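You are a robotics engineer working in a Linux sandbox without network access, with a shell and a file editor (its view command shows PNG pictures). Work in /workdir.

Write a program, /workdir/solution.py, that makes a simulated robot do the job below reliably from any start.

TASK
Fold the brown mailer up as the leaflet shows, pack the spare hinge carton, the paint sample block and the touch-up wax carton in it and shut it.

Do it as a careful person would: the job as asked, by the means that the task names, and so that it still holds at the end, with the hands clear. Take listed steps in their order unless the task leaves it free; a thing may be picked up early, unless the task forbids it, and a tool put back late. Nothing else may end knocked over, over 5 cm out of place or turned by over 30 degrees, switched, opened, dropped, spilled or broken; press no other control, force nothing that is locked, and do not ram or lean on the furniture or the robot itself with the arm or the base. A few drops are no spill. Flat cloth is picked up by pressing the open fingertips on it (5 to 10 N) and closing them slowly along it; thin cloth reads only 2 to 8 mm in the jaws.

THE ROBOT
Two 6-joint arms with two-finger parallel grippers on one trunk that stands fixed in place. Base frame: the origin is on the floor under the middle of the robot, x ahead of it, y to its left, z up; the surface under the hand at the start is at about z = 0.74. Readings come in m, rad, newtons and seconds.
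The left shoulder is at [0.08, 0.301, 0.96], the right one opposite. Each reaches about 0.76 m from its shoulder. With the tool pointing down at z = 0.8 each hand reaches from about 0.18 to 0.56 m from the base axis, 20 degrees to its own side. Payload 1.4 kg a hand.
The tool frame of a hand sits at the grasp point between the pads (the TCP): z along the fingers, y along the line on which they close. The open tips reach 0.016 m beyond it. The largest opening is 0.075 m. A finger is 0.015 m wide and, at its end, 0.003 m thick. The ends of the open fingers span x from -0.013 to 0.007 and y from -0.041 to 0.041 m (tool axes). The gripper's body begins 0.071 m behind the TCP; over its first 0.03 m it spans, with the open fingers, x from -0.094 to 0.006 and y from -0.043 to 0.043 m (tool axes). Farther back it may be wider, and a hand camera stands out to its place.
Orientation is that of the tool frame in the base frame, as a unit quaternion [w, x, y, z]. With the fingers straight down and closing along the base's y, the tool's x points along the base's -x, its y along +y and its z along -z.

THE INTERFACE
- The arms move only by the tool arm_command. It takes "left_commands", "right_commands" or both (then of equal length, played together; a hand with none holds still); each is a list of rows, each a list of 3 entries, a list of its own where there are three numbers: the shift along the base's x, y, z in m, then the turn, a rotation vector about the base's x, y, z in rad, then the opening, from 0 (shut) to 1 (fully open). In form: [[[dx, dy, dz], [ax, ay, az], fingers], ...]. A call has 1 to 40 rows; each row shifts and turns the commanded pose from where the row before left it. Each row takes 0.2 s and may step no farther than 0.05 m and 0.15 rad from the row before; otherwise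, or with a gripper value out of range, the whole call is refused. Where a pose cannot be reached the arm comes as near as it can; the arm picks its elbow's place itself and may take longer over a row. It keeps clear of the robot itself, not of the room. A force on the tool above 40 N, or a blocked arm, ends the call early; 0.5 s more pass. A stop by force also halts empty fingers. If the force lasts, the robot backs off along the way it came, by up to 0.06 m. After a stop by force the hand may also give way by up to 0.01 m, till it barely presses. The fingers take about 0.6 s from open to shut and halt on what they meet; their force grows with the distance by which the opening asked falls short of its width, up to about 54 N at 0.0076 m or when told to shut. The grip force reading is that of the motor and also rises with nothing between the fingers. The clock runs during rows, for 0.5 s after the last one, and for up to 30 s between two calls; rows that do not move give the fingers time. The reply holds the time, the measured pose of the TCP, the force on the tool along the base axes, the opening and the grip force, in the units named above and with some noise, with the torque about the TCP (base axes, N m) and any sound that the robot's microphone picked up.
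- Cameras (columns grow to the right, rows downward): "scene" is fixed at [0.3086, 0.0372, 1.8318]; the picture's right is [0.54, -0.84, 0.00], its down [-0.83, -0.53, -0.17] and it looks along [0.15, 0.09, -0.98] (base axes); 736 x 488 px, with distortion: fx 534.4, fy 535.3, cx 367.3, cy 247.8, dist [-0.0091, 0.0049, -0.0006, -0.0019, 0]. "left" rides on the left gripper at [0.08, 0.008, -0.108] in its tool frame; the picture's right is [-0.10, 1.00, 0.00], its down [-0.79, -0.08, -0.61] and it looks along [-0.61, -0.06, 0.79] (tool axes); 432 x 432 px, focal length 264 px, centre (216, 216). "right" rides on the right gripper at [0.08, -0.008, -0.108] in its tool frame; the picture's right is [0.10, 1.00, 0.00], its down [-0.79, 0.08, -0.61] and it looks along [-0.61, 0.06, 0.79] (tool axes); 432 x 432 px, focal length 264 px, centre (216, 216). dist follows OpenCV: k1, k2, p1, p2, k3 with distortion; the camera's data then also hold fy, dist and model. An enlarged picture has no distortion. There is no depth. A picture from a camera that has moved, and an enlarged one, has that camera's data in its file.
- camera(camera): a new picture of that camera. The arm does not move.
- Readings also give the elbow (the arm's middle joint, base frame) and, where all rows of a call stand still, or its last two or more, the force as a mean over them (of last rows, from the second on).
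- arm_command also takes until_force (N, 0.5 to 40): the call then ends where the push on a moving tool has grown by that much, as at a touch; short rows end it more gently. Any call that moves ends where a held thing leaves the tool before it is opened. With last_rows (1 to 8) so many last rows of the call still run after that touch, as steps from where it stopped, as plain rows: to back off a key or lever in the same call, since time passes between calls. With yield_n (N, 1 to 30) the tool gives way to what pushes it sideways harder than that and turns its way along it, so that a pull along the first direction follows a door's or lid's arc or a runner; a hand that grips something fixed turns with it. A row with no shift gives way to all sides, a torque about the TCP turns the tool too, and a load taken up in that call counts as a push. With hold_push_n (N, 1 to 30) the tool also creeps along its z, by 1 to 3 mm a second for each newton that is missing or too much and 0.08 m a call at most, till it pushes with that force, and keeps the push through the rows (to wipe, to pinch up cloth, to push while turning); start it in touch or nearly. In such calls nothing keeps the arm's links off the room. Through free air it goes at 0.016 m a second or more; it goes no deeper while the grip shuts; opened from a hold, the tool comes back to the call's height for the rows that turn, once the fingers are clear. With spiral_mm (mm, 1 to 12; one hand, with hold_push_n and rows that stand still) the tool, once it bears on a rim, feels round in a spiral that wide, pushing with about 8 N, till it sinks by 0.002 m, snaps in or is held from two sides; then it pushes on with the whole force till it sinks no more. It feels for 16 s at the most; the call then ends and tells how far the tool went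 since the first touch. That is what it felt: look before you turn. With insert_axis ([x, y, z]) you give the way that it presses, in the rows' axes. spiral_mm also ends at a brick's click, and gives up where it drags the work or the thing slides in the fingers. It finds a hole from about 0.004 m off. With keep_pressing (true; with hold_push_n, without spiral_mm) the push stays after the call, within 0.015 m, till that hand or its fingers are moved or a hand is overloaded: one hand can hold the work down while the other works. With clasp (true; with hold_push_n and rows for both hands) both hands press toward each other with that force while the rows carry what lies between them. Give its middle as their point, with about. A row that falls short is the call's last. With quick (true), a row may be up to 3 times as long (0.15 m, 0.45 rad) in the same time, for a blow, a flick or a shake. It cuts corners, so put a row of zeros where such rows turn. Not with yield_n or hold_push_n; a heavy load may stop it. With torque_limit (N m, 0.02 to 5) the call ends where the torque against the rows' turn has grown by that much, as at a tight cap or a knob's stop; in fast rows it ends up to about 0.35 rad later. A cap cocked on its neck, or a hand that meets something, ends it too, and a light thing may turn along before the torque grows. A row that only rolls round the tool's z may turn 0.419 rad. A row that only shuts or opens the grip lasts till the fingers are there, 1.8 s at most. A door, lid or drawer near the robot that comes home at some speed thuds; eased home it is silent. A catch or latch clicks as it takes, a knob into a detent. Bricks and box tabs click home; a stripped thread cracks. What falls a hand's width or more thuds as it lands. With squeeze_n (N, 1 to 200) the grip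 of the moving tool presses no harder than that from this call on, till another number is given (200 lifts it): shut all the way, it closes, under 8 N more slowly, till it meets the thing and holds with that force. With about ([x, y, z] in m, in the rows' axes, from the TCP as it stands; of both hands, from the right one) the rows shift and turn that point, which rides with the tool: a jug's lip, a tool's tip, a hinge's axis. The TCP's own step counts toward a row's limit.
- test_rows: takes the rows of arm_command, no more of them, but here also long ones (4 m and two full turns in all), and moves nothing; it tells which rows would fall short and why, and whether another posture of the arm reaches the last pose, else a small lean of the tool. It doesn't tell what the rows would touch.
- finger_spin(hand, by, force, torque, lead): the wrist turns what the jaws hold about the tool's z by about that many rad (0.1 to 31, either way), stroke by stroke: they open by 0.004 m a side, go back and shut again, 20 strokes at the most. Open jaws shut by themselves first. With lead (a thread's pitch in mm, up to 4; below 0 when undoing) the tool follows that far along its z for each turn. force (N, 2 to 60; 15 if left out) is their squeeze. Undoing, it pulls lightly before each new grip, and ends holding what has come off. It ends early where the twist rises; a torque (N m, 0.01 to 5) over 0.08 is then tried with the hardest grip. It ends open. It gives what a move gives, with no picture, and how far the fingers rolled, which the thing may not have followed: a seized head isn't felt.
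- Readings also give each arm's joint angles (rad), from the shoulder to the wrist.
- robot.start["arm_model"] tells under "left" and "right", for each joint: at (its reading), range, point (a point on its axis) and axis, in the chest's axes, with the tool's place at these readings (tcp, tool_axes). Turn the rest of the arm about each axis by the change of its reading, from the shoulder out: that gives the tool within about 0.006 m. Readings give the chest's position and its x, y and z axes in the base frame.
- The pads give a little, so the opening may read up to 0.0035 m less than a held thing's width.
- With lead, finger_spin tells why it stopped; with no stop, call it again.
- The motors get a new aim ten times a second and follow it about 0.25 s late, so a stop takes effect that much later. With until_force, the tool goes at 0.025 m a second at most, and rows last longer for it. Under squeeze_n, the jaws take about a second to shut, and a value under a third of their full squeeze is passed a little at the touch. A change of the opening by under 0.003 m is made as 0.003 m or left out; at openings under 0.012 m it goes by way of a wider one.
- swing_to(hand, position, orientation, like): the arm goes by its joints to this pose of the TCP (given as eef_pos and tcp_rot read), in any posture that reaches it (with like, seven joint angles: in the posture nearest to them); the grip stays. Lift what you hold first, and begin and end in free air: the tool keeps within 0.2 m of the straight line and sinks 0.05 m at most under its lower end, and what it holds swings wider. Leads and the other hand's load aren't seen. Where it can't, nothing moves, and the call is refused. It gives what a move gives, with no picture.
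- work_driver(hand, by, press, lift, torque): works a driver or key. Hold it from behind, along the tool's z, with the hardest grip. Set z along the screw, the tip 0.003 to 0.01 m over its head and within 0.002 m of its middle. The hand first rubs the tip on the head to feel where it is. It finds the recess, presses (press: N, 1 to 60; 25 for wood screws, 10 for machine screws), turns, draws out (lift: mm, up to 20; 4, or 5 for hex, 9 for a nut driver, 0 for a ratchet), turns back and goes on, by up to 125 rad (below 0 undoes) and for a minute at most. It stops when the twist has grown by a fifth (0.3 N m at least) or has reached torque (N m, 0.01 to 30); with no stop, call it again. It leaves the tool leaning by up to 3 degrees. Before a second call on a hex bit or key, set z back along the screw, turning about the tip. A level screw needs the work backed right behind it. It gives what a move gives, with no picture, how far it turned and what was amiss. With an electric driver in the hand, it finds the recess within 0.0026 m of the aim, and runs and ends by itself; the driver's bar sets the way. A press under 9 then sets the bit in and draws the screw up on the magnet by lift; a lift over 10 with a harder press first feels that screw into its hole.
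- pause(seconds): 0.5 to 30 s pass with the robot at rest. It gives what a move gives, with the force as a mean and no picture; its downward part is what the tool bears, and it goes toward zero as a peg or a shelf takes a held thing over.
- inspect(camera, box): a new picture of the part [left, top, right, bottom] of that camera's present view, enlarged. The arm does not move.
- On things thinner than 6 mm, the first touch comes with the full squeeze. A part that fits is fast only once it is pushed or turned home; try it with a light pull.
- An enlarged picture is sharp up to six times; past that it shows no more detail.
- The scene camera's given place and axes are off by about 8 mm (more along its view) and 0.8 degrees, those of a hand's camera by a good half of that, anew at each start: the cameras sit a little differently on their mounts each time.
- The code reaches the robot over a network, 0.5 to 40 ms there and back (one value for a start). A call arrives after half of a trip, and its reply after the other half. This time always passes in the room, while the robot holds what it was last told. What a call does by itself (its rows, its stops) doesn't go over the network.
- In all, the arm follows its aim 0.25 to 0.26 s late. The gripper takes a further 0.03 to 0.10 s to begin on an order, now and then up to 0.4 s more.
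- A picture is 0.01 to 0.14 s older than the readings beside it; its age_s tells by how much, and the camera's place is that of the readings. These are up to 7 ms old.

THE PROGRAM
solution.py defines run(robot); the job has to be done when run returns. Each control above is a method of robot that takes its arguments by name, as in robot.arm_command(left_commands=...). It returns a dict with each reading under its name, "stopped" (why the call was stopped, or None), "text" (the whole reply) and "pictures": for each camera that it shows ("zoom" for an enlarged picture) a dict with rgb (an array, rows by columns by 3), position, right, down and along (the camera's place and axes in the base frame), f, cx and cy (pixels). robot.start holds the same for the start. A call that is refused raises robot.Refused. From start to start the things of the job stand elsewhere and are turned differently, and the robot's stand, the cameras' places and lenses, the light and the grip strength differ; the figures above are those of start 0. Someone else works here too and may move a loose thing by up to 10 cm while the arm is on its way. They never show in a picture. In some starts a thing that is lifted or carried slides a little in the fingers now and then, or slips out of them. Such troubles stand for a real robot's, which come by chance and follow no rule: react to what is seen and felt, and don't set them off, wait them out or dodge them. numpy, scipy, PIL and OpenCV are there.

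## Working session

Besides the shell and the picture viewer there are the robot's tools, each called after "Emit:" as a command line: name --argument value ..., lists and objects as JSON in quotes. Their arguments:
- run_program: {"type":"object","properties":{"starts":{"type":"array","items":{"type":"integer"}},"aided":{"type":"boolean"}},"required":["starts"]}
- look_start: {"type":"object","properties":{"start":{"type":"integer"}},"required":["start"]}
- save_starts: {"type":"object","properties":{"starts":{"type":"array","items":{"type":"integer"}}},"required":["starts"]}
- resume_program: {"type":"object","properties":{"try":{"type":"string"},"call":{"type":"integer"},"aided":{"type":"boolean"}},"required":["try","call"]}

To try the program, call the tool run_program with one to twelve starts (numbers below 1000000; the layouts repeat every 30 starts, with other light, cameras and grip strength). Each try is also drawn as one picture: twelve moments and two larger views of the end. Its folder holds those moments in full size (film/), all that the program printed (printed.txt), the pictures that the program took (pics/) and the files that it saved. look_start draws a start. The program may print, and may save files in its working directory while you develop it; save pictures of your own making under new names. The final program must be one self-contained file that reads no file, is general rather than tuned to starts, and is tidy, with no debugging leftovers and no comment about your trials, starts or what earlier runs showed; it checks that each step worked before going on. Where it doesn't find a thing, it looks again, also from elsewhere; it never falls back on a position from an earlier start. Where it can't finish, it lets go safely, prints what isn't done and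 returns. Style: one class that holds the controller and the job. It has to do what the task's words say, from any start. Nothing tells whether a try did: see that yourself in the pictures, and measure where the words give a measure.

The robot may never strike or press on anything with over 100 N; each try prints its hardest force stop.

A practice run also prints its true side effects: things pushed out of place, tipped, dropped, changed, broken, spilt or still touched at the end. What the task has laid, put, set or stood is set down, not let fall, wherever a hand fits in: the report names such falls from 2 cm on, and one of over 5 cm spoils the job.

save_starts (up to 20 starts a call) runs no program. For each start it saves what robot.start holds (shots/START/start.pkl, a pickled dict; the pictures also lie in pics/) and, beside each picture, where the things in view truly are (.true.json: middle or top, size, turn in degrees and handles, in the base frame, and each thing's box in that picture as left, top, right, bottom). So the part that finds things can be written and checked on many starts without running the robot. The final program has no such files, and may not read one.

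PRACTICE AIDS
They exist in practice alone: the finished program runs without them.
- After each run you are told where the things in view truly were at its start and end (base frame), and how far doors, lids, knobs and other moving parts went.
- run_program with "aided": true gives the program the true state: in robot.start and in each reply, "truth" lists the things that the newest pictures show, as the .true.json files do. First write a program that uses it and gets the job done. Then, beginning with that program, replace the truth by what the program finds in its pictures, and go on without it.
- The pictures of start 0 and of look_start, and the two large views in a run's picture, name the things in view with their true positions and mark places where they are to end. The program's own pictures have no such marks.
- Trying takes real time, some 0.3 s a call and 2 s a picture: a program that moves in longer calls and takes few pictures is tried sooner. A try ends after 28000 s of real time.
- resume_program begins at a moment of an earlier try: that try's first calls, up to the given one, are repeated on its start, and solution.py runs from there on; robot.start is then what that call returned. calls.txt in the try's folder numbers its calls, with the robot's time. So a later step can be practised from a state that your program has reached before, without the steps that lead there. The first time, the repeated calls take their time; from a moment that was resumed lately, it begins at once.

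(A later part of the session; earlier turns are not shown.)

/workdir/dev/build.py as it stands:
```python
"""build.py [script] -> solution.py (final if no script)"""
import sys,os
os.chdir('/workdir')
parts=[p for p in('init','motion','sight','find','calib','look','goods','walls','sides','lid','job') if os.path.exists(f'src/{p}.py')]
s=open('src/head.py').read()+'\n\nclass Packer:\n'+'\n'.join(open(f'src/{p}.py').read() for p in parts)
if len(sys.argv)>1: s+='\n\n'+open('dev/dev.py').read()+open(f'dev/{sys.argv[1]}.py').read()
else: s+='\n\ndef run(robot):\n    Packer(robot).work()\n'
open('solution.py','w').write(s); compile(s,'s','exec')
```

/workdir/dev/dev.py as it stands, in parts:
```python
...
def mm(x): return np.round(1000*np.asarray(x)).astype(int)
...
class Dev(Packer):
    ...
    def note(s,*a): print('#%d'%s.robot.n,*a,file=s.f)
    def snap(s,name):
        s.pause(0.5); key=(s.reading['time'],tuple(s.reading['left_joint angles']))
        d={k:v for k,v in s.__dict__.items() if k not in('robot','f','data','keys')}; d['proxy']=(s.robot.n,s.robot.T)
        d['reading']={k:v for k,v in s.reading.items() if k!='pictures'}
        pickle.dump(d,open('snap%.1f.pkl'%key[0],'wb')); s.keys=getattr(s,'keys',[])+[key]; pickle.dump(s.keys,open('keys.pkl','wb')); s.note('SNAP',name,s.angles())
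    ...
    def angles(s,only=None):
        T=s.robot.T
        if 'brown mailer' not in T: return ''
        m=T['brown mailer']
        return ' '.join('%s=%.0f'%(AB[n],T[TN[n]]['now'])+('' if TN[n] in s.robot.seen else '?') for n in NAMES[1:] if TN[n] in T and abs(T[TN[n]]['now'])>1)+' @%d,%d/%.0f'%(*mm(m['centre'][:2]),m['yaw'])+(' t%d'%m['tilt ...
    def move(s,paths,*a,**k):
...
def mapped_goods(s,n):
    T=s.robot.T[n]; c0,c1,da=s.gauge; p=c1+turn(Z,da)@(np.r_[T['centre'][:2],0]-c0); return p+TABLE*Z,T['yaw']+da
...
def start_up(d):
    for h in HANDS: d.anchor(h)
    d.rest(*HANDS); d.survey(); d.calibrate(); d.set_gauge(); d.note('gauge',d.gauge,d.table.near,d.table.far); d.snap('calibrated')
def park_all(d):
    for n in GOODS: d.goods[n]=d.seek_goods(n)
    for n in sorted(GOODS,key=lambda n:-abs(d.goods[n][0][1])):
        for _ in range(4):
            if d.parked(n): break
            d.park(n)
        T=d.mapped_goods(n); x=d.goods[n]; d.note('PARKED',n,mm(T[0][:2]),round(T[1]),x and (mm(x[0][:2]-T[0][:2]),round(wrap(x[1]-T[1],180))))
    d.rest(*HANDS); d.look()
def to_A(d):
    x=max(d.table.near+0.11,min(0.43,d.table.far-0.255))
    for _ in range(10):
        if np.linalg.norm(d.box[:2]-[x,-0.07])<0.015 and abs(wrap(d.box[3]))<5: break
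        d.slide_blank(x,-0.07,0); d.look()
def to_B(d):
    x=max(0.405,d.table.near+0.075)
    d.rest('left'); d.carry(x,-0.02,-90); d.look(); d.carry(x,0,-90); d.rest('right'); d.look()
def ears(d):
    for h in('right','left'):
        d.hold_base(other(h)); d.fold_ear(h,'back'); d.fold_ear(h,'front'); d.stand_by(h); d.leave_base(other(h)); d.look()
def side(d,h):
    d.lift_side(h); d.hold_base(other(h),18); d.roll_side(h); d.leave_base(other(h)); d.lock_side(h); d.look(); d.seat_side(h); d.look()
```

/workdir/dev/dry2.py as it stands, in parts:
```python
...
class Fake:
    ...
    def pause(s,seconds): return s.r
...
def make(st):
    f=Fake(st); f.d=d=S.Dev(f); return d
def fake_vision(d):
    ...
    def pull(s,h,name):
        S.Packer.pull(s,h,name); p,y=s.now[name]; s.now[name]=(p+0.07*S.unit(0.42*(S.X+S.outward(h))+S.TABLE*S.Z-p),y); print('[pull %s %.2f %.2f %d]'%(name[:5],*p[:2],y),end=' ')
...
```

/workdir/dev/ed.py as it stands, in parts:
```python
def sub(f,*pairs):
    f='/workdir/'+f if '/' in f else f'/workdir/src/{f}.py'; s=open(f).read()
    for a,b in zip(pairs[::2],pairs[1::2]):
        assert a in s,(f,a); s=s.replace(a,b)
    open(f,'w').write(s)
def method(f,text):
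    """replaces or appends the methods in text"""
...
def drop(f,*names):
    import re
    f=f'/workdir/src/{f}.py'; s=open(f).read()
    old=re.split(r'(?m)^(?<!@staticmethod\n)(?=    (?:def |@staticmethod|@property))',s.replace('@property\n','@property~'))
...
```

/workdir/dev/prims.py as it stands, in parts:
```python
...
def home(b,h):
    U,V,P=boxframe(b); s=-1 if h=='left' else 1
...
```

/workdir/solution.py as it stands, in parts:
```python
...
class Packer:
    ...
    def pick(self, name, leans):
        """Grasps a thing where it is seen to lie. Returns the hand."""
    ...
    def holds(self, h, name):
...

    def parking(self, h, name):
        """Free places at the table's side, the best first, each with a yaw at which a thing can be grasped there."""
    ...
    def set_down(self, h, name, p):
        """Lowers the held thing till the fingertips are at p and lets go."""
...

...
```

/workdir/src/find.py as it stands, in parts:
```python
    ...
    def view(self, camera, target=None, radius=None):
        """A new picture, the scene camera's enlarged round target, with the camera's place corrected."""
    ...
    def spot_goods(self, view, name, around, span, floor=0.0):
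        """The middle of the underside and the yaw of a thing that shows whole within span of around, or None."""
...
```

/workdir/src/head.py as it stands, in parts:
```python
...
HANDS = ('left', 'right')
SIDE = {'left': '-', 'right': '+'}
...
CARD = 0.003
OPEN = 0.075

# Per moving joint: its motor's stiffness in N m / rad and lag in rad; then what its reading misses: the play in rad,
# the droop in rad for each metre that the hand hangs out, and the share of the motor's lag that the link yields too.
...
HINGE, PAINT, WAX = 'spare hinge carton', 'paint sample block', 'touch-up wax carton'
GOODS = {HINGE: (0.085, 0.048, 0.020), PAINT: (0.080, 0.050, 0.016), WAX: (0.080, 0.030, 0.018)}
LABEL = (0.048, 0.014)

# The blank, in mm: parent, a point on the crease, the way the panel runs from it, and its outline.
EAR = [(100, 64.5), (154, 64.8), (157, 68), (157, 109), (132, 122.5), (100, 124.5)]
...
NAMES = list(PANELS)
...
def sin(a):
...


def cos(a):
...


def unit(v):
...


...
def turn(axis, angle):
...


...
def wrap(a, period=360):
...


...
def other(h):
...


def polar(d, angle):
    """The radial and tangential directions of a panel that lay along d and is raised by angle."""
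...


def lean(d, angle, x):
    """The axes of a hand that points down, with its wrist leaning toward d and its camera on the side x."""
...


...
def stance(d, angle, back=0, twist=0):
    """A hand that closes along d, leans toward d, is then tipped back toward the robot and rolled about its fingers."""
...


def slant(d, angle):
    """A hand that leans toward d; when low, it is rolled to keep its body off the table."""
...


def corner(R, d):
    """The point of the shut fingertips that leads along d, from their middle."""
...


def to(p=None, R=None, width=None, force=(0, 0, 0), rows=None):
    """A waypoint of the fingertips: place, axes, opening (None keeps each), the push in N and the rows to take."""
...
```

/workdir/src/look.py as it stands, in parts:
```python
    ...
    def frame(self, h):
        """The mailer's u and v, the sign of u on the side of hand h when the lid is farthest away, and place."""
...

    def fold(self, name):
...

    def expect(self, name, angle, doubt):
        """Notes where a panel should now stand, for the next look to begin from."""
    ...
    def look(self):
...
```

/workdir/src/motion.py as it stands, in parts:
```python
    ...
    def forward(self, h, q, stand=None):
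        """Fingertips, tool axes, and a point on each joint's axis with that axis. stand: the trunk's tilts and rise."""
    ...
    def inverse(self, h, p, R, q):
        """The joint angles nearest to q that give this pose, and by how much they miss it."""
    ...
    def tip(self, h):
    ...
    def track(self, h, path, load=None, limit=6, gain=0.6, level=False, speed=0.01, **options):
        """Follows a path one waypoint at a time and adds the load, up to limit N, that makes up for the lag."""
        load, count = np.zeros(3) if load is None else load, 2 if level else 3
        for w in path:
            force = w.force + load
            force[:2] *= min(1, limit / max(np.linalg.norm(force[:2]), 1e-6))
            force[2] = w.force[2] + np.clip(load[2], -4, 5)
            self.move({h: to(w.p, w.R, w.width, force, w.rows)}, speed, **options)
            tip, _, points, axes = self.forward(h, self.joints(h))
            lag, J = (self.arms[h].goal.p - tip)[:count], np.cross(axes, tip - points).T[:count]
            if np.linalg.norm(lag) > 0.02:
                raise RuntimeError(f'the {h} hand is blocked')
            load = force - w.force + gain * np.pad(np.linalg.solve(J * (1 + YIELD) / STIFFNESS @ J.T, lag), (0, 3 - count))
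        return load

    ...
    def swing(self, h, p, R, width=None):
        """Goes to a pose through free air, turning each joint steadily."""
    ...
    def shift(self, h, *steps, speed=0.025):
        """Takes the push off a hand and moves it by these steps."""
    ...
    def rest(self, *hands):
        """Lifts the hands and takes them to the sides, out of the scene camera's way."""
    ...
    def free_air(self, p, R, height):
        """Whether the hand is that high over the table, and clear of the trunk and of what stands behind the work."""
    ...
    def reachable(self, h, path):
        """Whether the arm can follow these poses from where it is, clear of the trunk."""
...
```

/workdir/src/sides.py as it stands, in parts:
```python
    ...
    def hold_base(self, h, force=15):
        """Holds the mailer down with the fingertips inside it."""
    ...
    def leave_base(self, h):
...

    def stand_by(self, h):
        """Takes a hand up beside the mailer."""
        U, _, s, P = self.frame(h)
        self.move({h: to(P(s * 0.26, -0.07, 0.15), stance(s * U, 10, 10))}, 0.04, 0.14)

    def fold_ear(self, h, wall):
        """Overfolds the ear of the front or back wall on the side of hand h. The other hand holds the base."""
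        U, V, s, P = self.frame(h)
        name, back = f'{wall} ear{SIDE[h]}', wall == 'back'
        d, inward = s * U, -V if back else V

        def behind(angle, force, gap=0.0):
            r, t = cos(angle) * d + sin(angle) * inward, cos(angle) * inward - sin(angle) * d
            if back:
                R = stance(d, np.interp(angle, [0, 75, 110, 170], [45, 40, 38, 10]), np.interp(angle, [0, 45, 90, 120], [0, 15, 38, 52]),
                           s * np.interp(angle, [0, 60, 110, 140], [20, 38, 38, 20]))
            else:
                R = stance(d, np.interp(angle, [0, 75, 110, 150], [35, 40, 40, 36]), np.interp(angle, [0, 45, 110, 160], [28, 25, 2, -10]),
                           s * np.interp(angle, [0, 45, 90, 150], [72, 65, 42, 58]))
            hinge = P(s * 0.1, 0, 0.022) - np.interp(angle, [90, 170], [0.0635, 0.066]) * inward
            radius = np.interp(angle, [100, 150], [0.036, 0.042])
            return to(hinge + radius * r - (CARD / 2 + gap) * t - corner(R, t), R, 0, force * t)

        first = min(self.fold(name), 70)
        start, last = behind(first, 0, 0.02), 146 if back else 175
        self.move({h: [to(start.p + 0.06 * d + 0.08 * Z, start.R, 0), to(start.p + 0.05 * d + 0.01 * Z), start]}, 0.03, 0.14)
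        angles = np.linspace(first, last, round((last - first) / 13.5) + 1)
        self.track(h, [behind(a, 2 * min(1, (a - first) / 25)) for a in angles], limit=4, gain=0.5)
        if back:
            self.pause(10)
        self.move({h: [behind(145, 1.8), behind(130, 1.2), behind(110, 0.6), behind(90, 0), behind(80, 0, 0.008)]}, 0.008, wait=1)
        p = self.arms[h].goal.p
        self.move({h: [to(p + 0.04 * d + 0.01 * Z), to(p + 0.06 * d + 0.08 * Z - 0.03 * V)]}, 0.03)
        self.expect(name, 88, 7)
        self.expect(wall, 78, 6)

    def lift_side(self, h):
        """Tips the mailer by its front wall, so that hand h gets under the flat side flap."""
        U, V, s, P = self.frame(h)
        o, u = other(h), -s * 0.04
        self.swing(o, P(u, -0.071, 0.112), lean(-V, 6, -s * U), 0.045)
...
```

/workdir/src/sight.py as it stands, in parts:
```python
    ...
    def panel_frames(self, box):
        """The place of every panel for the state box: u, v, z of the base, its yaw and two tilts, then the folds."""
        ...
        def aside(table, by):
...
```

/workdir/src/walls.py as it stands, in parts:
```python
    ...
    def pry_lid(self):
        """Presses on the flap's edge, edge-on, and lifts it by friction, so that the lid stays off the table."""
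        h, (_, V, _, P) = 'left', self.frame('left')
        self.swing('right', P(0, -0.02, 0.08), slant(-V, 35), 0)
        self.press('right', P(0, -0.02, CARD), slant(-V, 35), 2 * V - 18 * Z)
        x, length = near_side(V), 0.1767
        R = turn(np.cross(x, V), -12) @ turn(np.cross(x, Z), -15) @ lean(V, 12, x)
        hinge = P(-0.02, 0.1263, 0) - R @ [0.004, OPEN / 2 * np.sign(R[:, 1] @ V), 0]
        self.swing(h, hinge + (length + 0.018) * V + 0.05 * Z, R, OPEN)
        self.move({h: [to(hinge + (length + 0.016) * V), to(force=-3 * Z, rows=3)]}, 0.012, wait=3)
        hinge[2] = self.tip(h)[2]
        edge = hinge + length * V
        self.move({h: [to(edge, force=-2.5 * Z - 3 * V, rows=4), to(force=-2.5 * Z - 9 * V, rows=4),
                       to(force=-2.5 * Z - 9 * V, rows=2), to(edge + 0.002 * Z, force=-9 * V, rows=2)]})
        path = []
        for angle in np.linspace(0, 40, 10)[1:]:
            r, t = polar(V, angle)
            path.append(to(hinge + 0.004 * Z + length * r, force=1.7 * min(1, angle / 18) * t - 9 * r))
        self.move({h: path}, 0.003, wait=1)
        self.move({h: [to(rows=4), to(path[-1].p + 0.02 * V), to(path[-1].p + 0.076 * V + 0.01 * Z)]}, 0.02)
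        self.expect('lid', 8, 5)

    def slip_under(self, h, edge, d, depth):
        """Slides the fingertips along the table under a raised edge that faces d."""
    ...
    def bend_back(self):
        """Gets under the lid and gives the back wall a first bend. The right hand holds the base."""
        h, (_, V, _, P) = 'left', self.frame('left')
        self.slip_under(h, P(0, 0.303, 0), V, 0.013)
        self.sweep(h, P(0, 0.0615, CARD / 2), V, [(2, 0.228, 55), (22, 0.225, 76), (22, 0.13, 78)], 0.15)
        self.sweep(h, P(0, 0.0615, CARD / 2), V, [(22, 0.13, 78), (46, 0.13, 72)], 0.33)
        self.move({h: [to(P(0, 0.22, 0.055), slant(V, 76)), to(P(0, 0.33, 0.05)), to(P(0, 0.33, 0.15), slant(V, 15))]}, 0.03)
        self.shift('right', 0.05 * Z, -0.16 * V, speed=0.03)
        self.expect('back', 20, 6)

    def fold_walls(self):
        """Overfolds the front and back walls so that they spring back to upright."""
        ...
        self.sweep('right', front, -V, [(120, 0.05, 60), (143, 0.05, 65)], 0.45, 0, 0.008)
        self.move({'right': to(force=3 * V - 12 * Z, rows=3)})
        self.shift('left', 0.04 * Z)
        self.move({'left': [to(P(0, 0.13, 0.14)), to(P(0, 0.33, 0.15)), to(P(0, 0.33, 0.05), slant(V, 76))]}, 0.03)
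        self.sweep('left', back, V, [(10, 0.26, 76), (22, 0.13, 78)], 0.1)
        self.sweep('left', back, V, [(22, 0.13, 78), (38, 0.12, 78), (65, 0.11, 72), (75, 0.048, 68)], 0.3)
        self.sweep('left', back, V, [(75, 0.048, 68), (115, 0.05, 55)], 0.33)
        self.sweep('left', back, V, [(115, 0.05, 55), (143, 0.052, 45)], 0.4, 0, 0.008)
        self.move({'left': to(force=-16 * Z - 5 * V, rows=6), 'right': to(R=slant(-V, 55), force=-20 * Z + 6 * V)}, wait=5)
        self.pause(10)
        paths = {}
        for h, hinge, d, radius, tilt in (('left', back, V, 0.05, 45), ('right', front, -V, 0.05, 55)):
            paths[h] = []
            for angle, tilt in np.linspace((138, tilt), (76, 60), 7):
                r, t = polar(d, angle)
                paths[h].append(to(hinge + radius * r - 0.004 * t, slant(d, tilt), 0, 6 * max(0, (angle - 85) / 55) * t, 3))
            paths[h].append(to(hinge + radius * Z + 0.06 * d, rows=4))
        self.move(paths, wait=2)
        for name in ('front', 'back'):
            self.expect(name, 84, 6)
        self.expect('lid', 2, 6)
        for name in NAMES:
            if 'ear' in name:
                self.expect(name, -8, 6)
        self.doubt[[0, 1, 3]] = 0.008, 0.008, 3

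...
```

```bash
cd /workdir; cat > /tmp/e.py <<'EOF'
import sys; sys.path.insert(0,'dev')
from ed import *
method('look','''
    def point(self, name, u, v, box=None):
        """Where the point (u, v) of the flat blank is now; it lies on that panel."""
        R, t = self.panel_frames(self.box if box is None else box)
        return R[NAMES.index(name)] @ [u, v, 0] + t[NAMES.index(name)]
''')
sub('walls',"""        self.move({h: [to(hinge + (length + 0.016) * V), to(force=-3 * Z, rows=3)]}, 0.012, wait=3)
        hinge[2] = self.tip(h)[2]
        edge = hinge + length * V
        self.move({h: [to(edge, force=-2.5 * Z - 3 * V, rows=4), to(force=-2.5 * Z - 9 * V, rows=4),
                       to(force=-2.5 * Z - 9 * V, rows=2), to(edge + 0.002 * Z, force=-9 * V, rows=2)]})
        path = []
""","""        self.move({h: [to(hinge + (length + 0.016) * V), to(force=-4 * Z, rows=3)]}, 0.012, wait=3)
        hinge[2] = self.tip(h)[2]
        edge = hinge + length * V
        self.move({h: [to(edge, force=-3.5 * Z - 3 * V, rows=4), to(force=-3.5 * Z - 9 * V, rows=4),
                       to(force=-3.5 * Z - 9 * V, rows=2), to(edge + 0.002 * Z, force=-9 * V, rows=2)]})
        if (edge - self.tip(h)) @ V > 0.02:
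            raise RuntimeError('the finger slid over the edge of the flap')
        path = []
""","""to(path[-1].p + 0.076 * V + 0.01 * Z)]}, 0.02)
        self.expect('lid', 8, 5)""","""to(path[-1].p + 0.076 * V + 0.01 * Z),
                       to(P(0, 0.36, 0.12), slant(V, 55), 0, rows=8)]}, 0.02)
        self.expect('lid', 6, 6)""",
"""        self.expect('back', 20, 6)""","""        self.expect('back', 10, 6)
        self.expect('lid', 14, 6)""",
"force=-16 * Z - 5 * V, rows=6), 'right': to(R=slant(-V, 55), force=-20 * Z + 6 * V)","force=-24 * Z - 6 * V, rows=6), 'right': to(R=slant(-V, 55), force=-17 * Z + 6 * V)",
"self.expect(name, 84, 6)","self.expect(name, 91, 6)","self.expect(name, -8, 6)","self.expect(name, -25, 15)")
sub('motion',"""            if np.linalg.norm(lag) > 0.02:
                raise""","""            if np.linalg.norm(lag) > 0.03:
                raise""")
drop('sides','lift_side','roll_side','lock_side','seat_side')
method('sides','''
    def stand_by(self, h):
        """Takes a hand up beside the mailer, with its camera on it."""
        U, _, s, P = self.frame(h)
        self.move({h: to(P(s * 0.23, -0.08, 0.16), stance(s * U, 38, 12))}, 0.04, 0.14)

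    def grip_front(self, h):
        """Pinches the front wall from above."""
        U, V, s, P = self.frame(h)
        r = polar(-V, self.fold('front'))[0]
        p = P(s * 0.04, -0.0615, 0) + 0.042 * r
        self.swing(h, p + 0.07 * Z, lean(-V, np.clip(90 - self.fold('front'), 2, 8), s * U), 0.04)
        self.move({h: [to(p), to(width=0, rows=6)]}, 0.015, squeeze_n=15)

    def set_front(self, h, angle):
        """Sets the mailer down by its pinched front wall and leaves that wall at this angle."""
        U, V, s, P = self.frame(h)
        p = P(s * 0.04, -0.0615, 0) + 0.042 * polar(-V, angle)[0]
        self.move({h: [to(p + 0.004 * Z, lean(-V, 90 - angle, s * U)), to(p, force=-4 * Z, rows=4)]}, 0.015, wait=1)
        self.move({h: [to(width=0.035, rows=4), to(p + 0.07 * Z)]}, 0.015)
        self.expect('front', angle, 3)
        self.doubt[[0, 1, 3]] = 0.005, 0.005, 2

    def set_back(self, h, angle):
        """Takes the lid by its wing and leaves the back wall at this angle. The other hand holds the base."""
        start = self.on_wing(h, 0, 0.045, 0.06)
        self.move({h: [start, self.on_wing(h, 0, 0.045), to(width=0, rows=6)]}, 0.02, squeeze_n=10)
        self.expect('back', angle, 4)
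        self.move({h: [self.on_wing(h, 0, 0), to(rows=2), to(width=0.03, rows=4), self.on_wing(h, 0, 0.03, 0.06)]}, 0.008)
        self.stand_by(h)

    def behind_side(self, h, angle, force, width=0.0, push=0.0, gap=0.0):
        """The inner finger behind the side flap: up to 90 degrees it raises the whole flap, then its outer half."""
        U, _, s, P = self.frame(h)
        d, over = s * U, max(angle - 90, 0)
        hinge, radius = (P(s * 0.1015, -0.005, 0.067), 0.044) if over else (P(s * 0.1032, -0.005, CARD / 2), 0.112)
        (r, t), R = polar(d, angle), stance(d, 55 - min(angle, 60) / 6 - over / 5, min(angle, 60) / 6 + over / 7)
        p = hinge + radius * r - (0.004 + gap) * t
        return to(p + width / 2 * R[:, 1] * np.sign(R[:, 1] @ d), R, width, force * t - push * r)

    def raise_side(self, h):
        """Tips the mailer by its front wall, gets under the flat side flap and bends it up."""
        U, _, s, P = self.frame(h)
        o = other(h)
        self.grip_front(o)
        self.move({o: [to(P(-s * 0.04, -0.0615, 0.042)), to(P(-s * 0.04, -0.058, 0.075))]}, 0.01, wait=2)
        self.slip_under(h, P(s * 0.2377, -0.02, 0), s * U, 0.02)
        self.set_front(o, UPRIGHT)
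        self.hold_base(o, 18)
        self.move({h: [self.behind_side(h, a, 2 * min(1, a / 18)) for a in range(6, 91, 12)]}, 0.012, wait=2)
        self.move({h: [self.behind_side(h, 70, 1), self.behind_side(h, 50, 0), self.behind_side(h, 35, 0, gap=0.012)]}, 0.012)
        self.shift(h, 0.07 * s * U + 0.02 * Z, 0.08 * Z)
        self.stand_by(h)
        self.expect('outer' + SIDE[h], 42, 12)
        self.expect('back', self.fold('back'), 6)

    def roll_side(self, h):
        """Raises the outer wall with the inner finger and rolls the top and the inner wall over the ears."""
        U, _, s, P = self.frame(h)
        d, first = s * U, self.fold('outer' + SIDE[h])

        def astride(u, z, width, tilt, force):
            R = stance(d, tilt, 20)
            return to(P(s * u, -0.005, z) - width / 2 * R[:, 1] * np.sign(R[:, 1] @ d), R, width, force)

        start = self.behind_side(h, first, 0, 0.03, gap=0.02)
        self.move({h: [to(start.p + 0.08 * d + 0.06 * Z, start.R, 0.03), to(start.p + 0.05 * d), start]}, 0.03)
        self.move({h: [self.behind_side(h, a, min(2, (a - first) / 10), 0.05, max(a - 60, 0) / 30)
                       for a in np.linspace(first, 90, 6)]}, 0.012, wait=1)
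        self.move({h: [self.behind_side(h, 90 + a, 2 + a / 30, min(0.07, 0.05 + 0.0004 * a)) for a in range(10, 71, 10)]}, 0.008, wait=2)
        self.move({h: [astride(0.12, 0.045, 0.066, 26, -3 * d - 3 * Z), astride(0.112, 0.045, 0.054, 15, -3 * d - 4 * Z),
                       astride(0.105, 0.045, 0.042, 5, -2 * d - 5 * Z)]}, 0.005, 0.06, wait=2)
        self.move({h: astride(0.105, 0.035, 0.037, 0, -2 * d - 6 * Z)}, 0.003, wait=2)

    def lock_side(self, h):
        """Pinches the double wall flat and slides the grip down it, so that the tabs drop into their slots."""
        U, _, s, P = self.frame(h)
        d = s * U

        def astride(z, width, tilt, force=0, rows=3):
            R = stance(d, tilt, 20)
            p = P(s * (0.105 - (0.066 - z) * sin(tilt) / cos(tilt)), -0.005, z)
            return to(p - width / 2 * R[:, 1] * np.sign(R[:, 1] @ d), R, width, -force * Z, rows)

        self.move({h: [astride(0.025, 0.038, -8, 3, 5), astride(0.018, 0.036, -14, 2, 5)]}, wait=1, squeeze_n=200)
        self.move({h: [astride(0.018, 0.028, -12), astride(0.018, 0.02, -8), astride(0.018, 0.014, -4),
                       to(astride(0.018, 0.01, 0).p, stance(d, 0, 20), 0, rows=4)]}, wait=3)
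        for force in (8, 14, 22):
            self.move({h: to(force=-force * Z, rows=4)}, wait=2, squeeze_n=5)
        self.move({h: [to(width=0.03, force=-8 * Z, rows=3), to(rows=3), to(P(s * 0.1, -0.03, 0.1))]}, 0.02, squeeze_n=200)
        self.stand_by(h)
        for name in ('outer', 'top', 'inner'):
            self.expect(name + SIDE[h], 90, 8)
        for name in ('front', 'back', 'front ear' + SIDE[h], 'back ear' + SIDE[h]):
            self.expect(name, 89, 3)
        self.doubt[[0, 1, 3]] = 0.005, 0.005, 2

    def seat_side(self, h):
        """Presses the double wall's top home with the flank of the fingers."""
        U, _, s, P = self.frame(h)
        R = stance(s * U, 55, 22)
        p = P(s * 0.097, -0.012, 0.076) + 0.018 * R[:, 2]
        self.move({h: to(p + 0.022 * Z, R, 0)})
        self.track(h, [to(p + 0.012 * Z), to(p + 0.006 * Z)], level=True)
        self.move({h: [to(p, force=-8 * Z, rows=4), to(force=-20 * Z, rows=4)]}, wait=2, behind=0.018)
        self.move({h: [to(rows=4), to(p + 0.032 * Z)]}, 0.015, behind=0.018)
        self.stand_by(h)
        self.doubt[[0, 1, 3]] = 0.003, 0.003, 1
''')
sub('head',"OPEN = 0.075\n","OPEN = 0.075\nUPRIGHT = 87.7  # the long walls have to stand within 2.5 degrees of this for a side wall to roll in\n")
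method('goods','''
    def lift_over(self, h, place, spot, angle, height):
        """The poses that carry the held thing from place to spot at that height and turn it by angle, or None."""
        grip = self.arms[h].goal
        turns = [(k, turn(Z, k * angle)) for k in np.linspace(0, 1, 9)]
        path = [to(place + k * (spot - place) + Q @ (grip.p - place) + height * Z, Q @ grip.R) for k, Q in turns]
        return path if self.reachable(h, path + [to(path[-1].p + 0.06 * Z, path[-1].R)]) else None

    def park(self, name):
        """Sets a thing aside."""
        h = self.pick(name, (18, 8, 28, 0, 36, -10))
        place, yaw = self.goods[name]
        if h:
            for (spot, spot_yaw), flip in itertools.product(self.parking(h, name), (0, 180)):
                angle = wrap(spot_yaw - yaw, 180)
                path = self.lift_over(h, place, spot, angle - flip * np.sign(angle), 0.027)
                if path:
                    self.goods[name] = None
                    self.move({h: path}, 0.02)
                    self.set_down(h, name, path[-1].p - 0.027 * Z)
                    self.shift(h, 0.085 * Z)
                    self.goods[name] = self.spot_goods(self.view(h), name, spot, 0.05)
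                    return
            self.move({h: [to(width=OPEN, rows=4), to(self.arms[h].goal.p + 0.09 * Z)]})
        self.pull('left' if place[1] > 0 else 'right', name)
        self.goods[name] = None

    def pack(self, name):
        """Lays a thing into the mailer, lengthwise from front to back."""
        h = self.pick(name, (18,))
        (U, V, s, P), place, x = self.frame(h), self.goods[name][0], self.arms[h].goal.R[:, 0]
        angle = wrap(self.box[3] - 90 - math.degrees(math.atan2(x[1], x[0])))
        path = next(filter(None, (self.lift_over(h, place, P(s * 0.2, -0.02, 0), a, 0.027)
                                  for a in (angle, angle - 360 * np.sign(angle)))))
        self.goods[name] = None
        self.move({h: path}, 0.02)
        p = P(SLOTS[name], -0.012, CARD + 0.006)
        if not self.holds(h, name):
            raise RuntimeError(f'the {name} slipped out')
        self.move({h: [to(path[-1].p + 0.065 * Z), to(p + 0.09 * Z - 0.018 * V)]})
        self.track(h, [to(p + 0.075 * Z - 0.005 * V)], speed=0.02)
        self.set_down(h, name, p)
        self.shift(h, 0.03 * Z, 0.07 * Z - 0.02 * V, speed=0.02)
        self.goods[name] = self.spot_goods(self.view(h), name, P(SLOTS[name], 0, 0), 0.05, CARD)
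        self.stand_by(h)

    def spread(self, h):
        """Opens the fingers between the two things in the mailer, to make room for the third."""
        _, V, _, P = self.frame(h)
        p = P(0, -0.003, CARD + 0.006)
        self.move({h: to(p + 0.09 * Z - 0.02 * V, lean(-V, 23, -V), 0)}, 0.04)
        load = self.track(h, [to(p + 0.03 * Z)], speed=0.02)
        self.move({h: [to(p, force=load), *(to(width=w, force=load) for w in np.linspace(0.008, 0.05, 8)),
                       to(width=0.038, force=load, rows=2), to(p + 0.1 * Z - 0.01 * V)]}, 0.015)
        self.stand_by(h)
''')
sub('head',"LABEL = (0.048, 0.014)\n","LABEL = (0.048, 0.014)\nSLOTS = {HINGE: 0.042, PAINT: -0.041, WAX: 0.0}\n")
open('src/lid.py','w').write('''    # ---- Folding the wings and the flap, and shutting the lid ----

    def lid_frame(self):
        """The middle of the lid's crease, and by how much the lid leans forward."""
        return self.point('lid', 0, 0.1263), self.fold('back') + self.fold('lid') - 90

    def hold_front(self, h):
        """Holds the mailer by its front wall, with the hand leaning out of the other's way."""
        U, _, s, P = self.frame(h)
        p = P(s * 0.052, -0.0625, 0.045)
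        self.swing(h, p + 0.06 * Z, turn(U, -1) @ lean(s * U, 48, s * U), 0.045)
        load = self.track(h, [to(p + 0.035 * Z)], speed=0.02)
        self.move({h: [to(p, force=load), to(width=0, force=load, rows=6), to(force=load - 12 * Z, rows=3)]}, 0.015, squeeze_n=35)

    def leave_front(self, h):
        self.move({h: [to(rows=3), to(width=0.035, rows=4), to(self.arms[h].goal.p + 0.06 * Z)]}, 0.02)
        self.swing(h, *self.post(h))

    def on_wing(self, h, angle, width, out=0.0):
        """The fingers astride the wing when it is folded by angle, or drawn back from there by out."""
        (U, _, s, _), (hinge, tilt) = self.frame(h), self.lid_frame()
        Q = turn(U, tilt) @ turn(Z, -s * angle)
        R = Q @ lean(s * U, 45, s * U)
        return to(hinge + s * 0.092 * U + Q @ (0.078 * Z + s * 0.028 * U) - out * R[:, 2], R, width)

    def crease_wing(self, h):
        """Pinches a wing and twists it inward."""
        (U, V, s, _), first = self.frame(h), self.fold('wing' + SIDE[h])
        start = self.on_wing(h, first, 0.045, 0.06)
        self.swing(h, start.p + 0.04 * s * U - 0.05 * V, start.R, start.width)
        self.move({h: [start, self.on_wing(h, first, 0.045), to(width=0, rows=6)]}, 0.02, squeeze_n=30)
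        self.track(h, [self.on_wing(h, a, 0) for a in np.linspace(first, 100, 7)[1:]], limit=4, gain=0.5)
        self.move({h: [self.on_wing(h, 75, 0), self.on_wing(h, 48, 0), to(width=0.038, rows=3), self.on_wing(h, 48, 0.038, 0.06)]}, 0.02)
        self.shift(h, 0.05 * s * U)
        self.expect('wing' + SIDE[h], 50, 10)
        self.expect('lid', self.fold('lid'), 5)

    def flatten_wing(self, h):
        """Pushes the creased wing round with one finger and pinches it against the lid."""
        (U, V, s, _), (hinge, tilt), first = self.frame(h), self.lid_frame(), self.fold('wing' + SIDE[h])
        d, hinge, R = s * U, hinge + s * 0.092 * U, lean(s * U, 55, -s * U)

        def behind(angle, force, gap=0.0):
            r, t = cos(angle) * d - sin(angle) * V, -cos(angle) * V - sin(angle) * d
            Q = turn(U, tilt + np.interp(angle, [45, 80, 140], [0, 1, -5]))
            width = 0.014 + 0.046 * sin(max(angle, 90))
            return to(hinge + Q @ (0.062 * Z + 0.046 * r) - (0.004 + gap) * t + (width / 2 + CARD / 2) * V, R, width, force * t)

        start = behind(first, 0, 0.025)
        self.swing(h, start.p + 0.08 * d, R, start.width)
        load = self.track(h, [start, start], speed=0.03)
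        self.track(h, [behind(a, 4 * min(1, (a - first) / 50)) for a in np.linspace(first, 150, 11)], load)
        self.move({h: to(hinge + turn(U, tilt) @ (0.062 * Z - 0.037 * d - CARD * V), width=0, rows=5)}, wait=10, squeeze_n=15)
        self.move({h: [behind(a, 0) for a in (150, 120, 90, 75)]}, 0.015)
        self.shift(h, 0.09 * d, 0.03 * d - 0.1 * V, speed=0.03)
        self.swing(h, *self.post(h))
        self.expect('wing' + SIDE[h], 88, 8)
        self.expect('lid', self.fold('lid'), 6)

    def crease_flap(self, h):
        """Pinches the flap and turns it forward while it leans the lid back, which overfolds it."""
        (U, V, s, _), (hinge, tilt) = self.frame(h), self.lid_frame()

        def grip(flap, lid, width=None, force=0.0, hand=None):
            p = hinge + s * 0.04 * U + turn(U, lid) @ (0.116 * Z) + turn(U, flap) @ (0.035 * Z)
            return to(p, turn(U, flap if hand is None else hand) @ lean(s * U, 27, s * U), width, force * turn(U, lid) @ V)

        start = grip(tilt + self.fold('flap'), tilt, hand=28)
        self.swing(h, start.p - 0.06 * V + 0.05 * Z, start.R, 0.068)
        load = self.track(h, [to(start.p + 0.05 * Z - 0.01 * V), to(start.p + 0.04 * Z)], speed=0.02)
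        self.move({h: [to(start.p, force=load), to(width=0, force=load, rows=6)]}, 0.02, squeeze_n=30)
        self.track(h, [grip(25 + 57 * k, tilt - k * (58 + tilt), force=4.5 * min(1, 4 * k)) for k in np.linspace(0.1, 1, 10)],
                   limit=7, gain=0.5)
        self.pause(10)
        self.move({h: [grip(75, -40, force=3), grip(62, -20, force=1)]}, 0.015)
        self.move({h: grip(70, -8, hand=58)}, 0.015, wait=2, squeeze_n=10)
        last = grip(74, -8, hand=58)
        self.move({h: [to(last.p, width=0.038, rows=3), to(last.p - 0.06 * last.R[:, 2])]}, wait=1)
        self.swing(h, *self.post(h))
        self.expect('flap', 82, 10)
        self.expect('lid', -18, 10)

    def lower_lid(self, h):
        """Grips the lid and its flap as a wedge and lowers them till the flap's end is inside the front wall."""
        (U, V, s, _), (hinge, tilt), first = self.frame(h), self.lid_frame(), self.fold('flap')
        hinge, R = hinge + s * 0.035 * U, lean(s * U, 27, s * U)

        def on_corner(flap, force, gap=0.0):
            lid, hand = tilt + np.interp(flap, [86, 130], [0, 8]), np.interp(flap, [86, 130], [18, 4])
            r = turn(U, lid + flap) @ Z
            p, width = 0.117 * turn(U, lid) @ Z + 0.031 * r, 0.031 * sin(lid + flap - hand) + np.interp(flap, [100, 135], [0.024, 0.014])
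            return to(hinge + p + (0.005 + gap) * np.cross(r, U) + (width / 2 + CARD / 2) * turn(U, hand) @ V,
                      turn(U, hand) @ R, width, -force * unit(p))

        def wedge(lid):
            return to(hinge + turn(U, lid) @ (0.091 * Z - 0.0145 * V), turn(U, min(lid, 55)) @ R, 0.033, -3 * Z)

        start = on_corner(first, 0, 0.02)
        self.swing(h, start.p + 0.02 * Z - 0.07 * V + 0.04 * s * U, start.R, start.width)
        load = self.track(h, [to(start.p + 0.02 * Z), start], speed=0.02)
        load = self.track(h, [on_corner(a, min(4, (a - first) / 10)) for a in np.linspace(first, 128, 5)], load, 5, 0.5)
        load = self.track(h, [wedge(a) for a in (-5, 5, 15, 22)], load, 4, 0.4)
        self.leave_front(other(h))
        self.track(h, [wedge(a) for a in (30, 40, 48, 55, 61, 66, 70, 70)], load, 3, 0.4)
        self.expect('lid', 158 - self.fold('back'), 6)
        self.expect('flap', 125, 12)
        self.doubt[[0, 1, 3]] = 0.005, 0.005, 2

    def on_lid(self, h, angle, force, gap=0.0):
        """The shut fingertips on top of the lid when it leans forward by angle."""
        (U, V, s, _), hinge = self.frame(h), self.lid_frame()[0]
        (r, t), R = polar(-V, 90 - angle), stance(s * U, 35)
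        return to(hinge + s * 0.035 * U + 0.085 * r + (CARD + gap) * t - corner(R, -t), R, 0, -force * t)

    def press_lid(self, h):
        """Takes the lid over from the other hand, which draws out, and presses it home."""
        (U, _, s, _), o, tilt = self.frame(h), other(h), self.lid_frame()[1]
        start = self.on_lid(h, tilt, 0, 0.02)
        self.swing(h, start.p + 0.03 * Z + 0.02 * s * U, start.R, 0)
        load = self.track(h, [start, start])
        self.move({h: to(self.on_lid(h, tilt, 0).p, force=load - 2 * Z)}, 0.01, wait=2)
        grip = self.arms[o].goal
        axes = [turn(U, -up) @ grip.R for up in (0, 10, 30)]
        self.move({o: [to(grip.p - out * R[:, 2] + 0.003 * Z, R) for out, R in zip((0.015, 0.04, 0.08), axes)]}, 0.01)
        self.swing(o, *self.post(o))
        for angle, force in ((76, 3), (82, 6), (88, 8), (90, 12), (90, 20)):
            self.move({h: self.on_lid(h, angle, force)}, 0.008, wait=2)
        self.pause(12)
        self.move({h: [to(rows=4), self.on_lid(h, 90, 0, 0.06)]}, 0.01)
        self.stand_by(h)
        self.expect('lid', 178 - self.fold('back'), 6)
        self.expect('flap', 90, 5)
''')
method('sides','''
    def post(self, h):
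        """The pose beside the mailer from which a hand's camera sees it well."""
        U, _, s, P = self.frame(h)
        return P(s * 0.23, -0.08, 0.16), stance(s * U, 38, 12)

    def stand_by(self, h):
        self.move({h: to(*self.post(h))}, 0.04, 0.14)
''')
EOF
python3 /tmp/e.py
cat > dev/n4.py <<'EOF'
def main(d):
    Dev.look=Dev.true_look
    stages(d,0)
EOF
cat >> dev/dev.py <<'EOF'
def square(d,h):
    aim={'front':UPRIGHT,'back':UPRIGHT}
    for _ in range(5):
        d.look()
        off=[w for w in aim if abs(d.fold(w)-UPRIGHT)>1.6]
        if not off: return
        w=off[0]
        if w=='front': d.leave_base(other(h)); d.grip_front(other(h)); d.set_front(other(h),aim[w]); d.hold_base(other(h),18)
        else: d.set_back(h,aim[w])
        d.look(); d.note('SET',w,aim[w],d.fold(w)); aim[w]+=0.8*(UPRIGHT-d.fold(w))
def side(d,h):
    d.raise_side(h)
    if h=='right': square(d,h)
    else: d.look()
    d.note('ROLL',d.fold('front'),d.fold('back')); d.roll_side(h); d.leave_base(other(h)); d.lock_side(h); d.look(); d.seat_side(h); d.look()
def s_A(d):
    start_up(d); park_all(d); to_A(d)
def s_bent(d):
    for i in range(3):
        try: d.pry_lid(); d.look()
        except RuntimeError as e: d.note('RETRY',e); d.shift('left',0.05*Z); d.shift('right',0.05*Z); d.rest(*HANDS); d.look()
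        if d.fold('lid')>3.5: break
    d.bend_back(); d.look()
def s_walls(d): d.fold_walls(); d.look()
def s_B(d): to_B(d)
def s_ears(d): ears(d)
def s_side1(d): side(d,'right')
def s_side2(d): side(d,'left')
def s_packed(d):
    for n in GOODS:
        if n==WAX: d.spread('right')
        d.pack(n); d.look(); T=d.mapped_goods(n); x=d.goods[n]; Q=turn(Z,-d.box[3]); d.note('PACKED',n,mm(Q@(T[0]-d.place(0,0,0)))[:2],round(wrap(T[1]-d.box[3]-90,180)),x and mm(x[0]-T[0])[:2])
def s_wings(d):
    for h in HANDS:
        d.hold_front(other(h)); d.look(); d.crease_wing(h); d.look(); d.flatten_wing(h); d.look()
        if h=='left': d.leave_front('right')
def s_flap(d): d.crease_flap('right'); d.look()
def s_shut(d): d.lower_lid('right'); d.look(); d.press_lid('left'); d.look()
ST='A bent walls B ears side1 side2 packed wings flap shut'.split()
def stages(d,a,b=None):
    Dev.look=Dev.true_look
    for n in ST[ST.index(a) if a else 0:ST.index(b)+1 if b else None]:
        globals()['s_'+n](d); d.snap(n)
        if n in('walls','side1','side2','shut'): print(n,d.angles())
        if n[:4]=='side' and min(d.fold(k+'+-'[int(n[4])-1]) for k in('top','inner'))<80: return
EOF
python3 dev/build.py n4; python3 dev/dry2.py 1,2,4
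```

```text
1: ///ok 613 s 3
2: //ok 589 s 3
4: [pull paint 0.64 0.28 97] [pull paint 0.58 0.32 97] ///RuntimeError('the right hand cannot reach [ 0.52 -0.16  0.92]') aim<move<move<set_back<square<side<s_side1<stages 0.35 0.83
```

```bash
cd /workdir; cat > /tmp/e.py <<'EOF'
import sys; sys.path.insert(0,'dev')
from ed import *
sub('lid',"""        Q = turn(U, tilt) @ turn(Z, -s * angle)
        R = Q @ lean(s * U, 45, s * U)
        return to(hinge + s * 0.092 * U + Q @ (0.078 * Z + s * 0.028 * U) - out * R[:, 2], R, width)""",
"""        Q = turn(Z, -s * angle)
        R = Q @ lean(s * U, 45, s * U)
        return to(hinge + s * 0.092 * U + turn(U, tilt) @ (0.078 * Z + s * 0.028 * Q @ U) - out * R[:, 2], R, width)""")
EOF
python3 /tmp/e.py; python3 dev/build.py n4; (for g in 0,1,2,3,4,5,6,7 8,9,10,11,12,13,14,15 16,17,18,19,20,21,22 23,24,25,26,27,28,29; do python3 dev/dry2.py $g > /tmp/d$g.txt & done; wait; cat /tmp/d*,*.txt | grep -v 'ok ' | sed 's/\[pull[^]]*\]//g'); nproc
```

```text
7: //StopIteration() pack<s_packed<stages 0.20 0.68
16: /StopIteration() pack<s_packed<stages 0.16 0.65
22: ///StopIteration() pack<s_packed<stages 0.22 0.70
14:  /StopIteration() pack<s_packed<stages 0.18 0.66
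2
```

```bash
cd /workdir; cat > /tmp/t.py <<'EOF'
import sys; sys.argv=['x','0']; sys.path.insert(0,'/workdir/dev')
import dry2, numpy as np
S=dry2.S; V=S.Dev.view
def reachable(self,h,path):
    q=self.arms[h].q
    for i,w in enumerate(path):
        q,miss=self.inverse(h,w.p,w.R,q)
        if miss>0.002 or not self.free_air(w.p,w.R,0):
            if sys._getframe(2).f_code.co_name!='park': print(h,i,w.p,w.R[:,0],q,miss,self.free_air(w.p,w.R,0),path[0].p,path[0].R[:,0])
            return False
    return True
S.Dev.reachable=reachable; S.print=lambda *a,**k:None
for st in(7,16,22,14):
    S.Dev.view=V; d=dry2.make(st); dry2.fake_vision(d)
    try: S.main(d)
    except StopIteration: pass
EOF
python3 /tmp/t.py
```

```text
//left 1 [0.305 0.423 0.773] [-0.911  0.273 -0.309] [-0.503  0.217  2.422  0.279  1.349 -0.769] 1.6224871786268042e-05 False [0.296 0.455 0.773] [-0.899  0.31  -0.309]
left 2 [0.332 0.402 0.773] [ 0.235  0.922 -0.309] [-0.395  0.413  2.132  0.789  1.322 -2.059] 0.03684574755494141 True [0.296 0.455 0.773] [-0.899  0.31  -0.309]
/left 1 [0.265 0.472 0.773] [-0.228 -0.923 -0.309] [-0.665  0.188  2.462  0.241  1.762  0.639] 3.3301001576610606e-05 False [0.251 0.513 0.773] [-0.05  -0.95  -0.309]
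left 2 [0.299 0.44  0.773] [ 0.864 -0.398 -0.309] [-0.489  0.371  2.196  0.768  1.819  2.059] 0.03789573711383124 True [0.251 0.513 0.773] [-0.05  -0.95  -0.309]
///left 1 [0.331 0.424 0.773] [-0.899  0.311 -0.309] [-0.462  0.29   2.32   0.307  1.348 -0.77 ] 1.435470742731246e-05 False [0.326 0.456 0.773] [-0.883  0.353 -0.309]
left 2 [0.355 0.402 0.773] [ 0.268  0.913 -0.309] [-0.367  0.477  2.029  0.829  1.323 -2.059] 0.0384804944489118 True [0.326 0.456 0.773] [-0.883  0.353 -0.309]
[pull spare 0.25 0.33 -33] /left 1 [0.308 0.402 0.773] [-0.919  0.244 -0.309] [-0.426  0.192  2.456  0.247  1.374 -0.661] 1.297772598054686e-05 False [0.3   0.431 0.773] [-0.909  0.278 -0.309]
left 2 [0.335 0.385 0.773] [ 0.21   0.928 -0.309] [-0.341  0.397  2.156  0.76   1.307 -2.059] 0.020112096460291714 True [0.3   0.431 0.773] [-0.909  0.278 -0.309]
```

```bash
cd /workdir; cat > /tmp/e.py <<'EOF'
import sys; sys.path.insert(0,'dev')
from ed import *
method('goods','''
    def route(self, h, place, spot, angles):
        """Poses that carry the held thing low over the table from place to spot, turned by one of the angles, or None."""
        grip = self.arms[h].goal
        for angle, bow in itertools.product(angles, (0, 0.08)):
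            path = []
            for k in np.linspace(0, 1, 9):
                Q, middle = turn(Z, k * angle), place + k * (spot - place) + bow * min(1, 5 * k, 2 - 2 * k) * X
                path.append(to(middle + Q @ (grip.p - place) + LIFT * Z, Q @ grip.R))
            if self.reachable(h, path + [to(path[-1].p + 0.06 * Z, path[-1].R)]):
                return path
        return None
''')
drop('goods','lift_over')
sub('goods',"""            for (spot, spot_yaw), flip in itertools.product(self.parking(h, name), (0, 180)):
                angle = wrap(spot_yaw - yaw, 180)
                path = self.lift_over(h, place, spot, angle - flip * np.sign(angle), 0.027)
""","""            for spot, spot_yaw in self.parking(h, name):
                angle = wrap(spot_yaw - yaw, 180)
                path = self.route(h, place, spot, (angle, angle - 180 * np.sign(angle)))
""","path[-1].p - 0.027 * Z","path[-1].p - LIFT * Z",
"""        path = next(filter(None, (self.lift_over(h, place, P(s * 0.2, -0.02, 0), a, 0.027)
                                  for a in (angle, angle - 360 * np.sign(angle)))))
""","""        path = self.route(h, place, P(s * 0.2, -0.02, 0), (angle, angle - 360 * np.sign(angle)))
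        if path is None:
            raise RuntimeError(f'there is no way to the mailer for the {name}')
""")
sub('head',"OPEN = 0.075\n","OPEN = 0.075\nLIFT = 0.027\n")
EOF
python3 /tmp/e.py; python3 dev/build.py n4; cat > dev/dryall.sh <<'EOF'
cd /workdir; rm -f /tmp/d*,*.txt; for g in 0,1,2,3,4,5,6,7,8,9,10,11,12,13,14 15,16,17,18,19,20,21,22,23,24,25,26,27,28,29; do python3 dev/dry2.py $g > /tmp/d$g.txt & done; wait; cat /tmp/d*,*.txt | grep -v 'ok ' | sed 's/\[pull[^]]*\]//g'; cat /tmp/d*,*.txt | grep -c 'ok '
EOF
time sh dev/dryall.sh
```

```text
30
real	0m46.344s
user	1m22.388s
sys	0m0.228s
```

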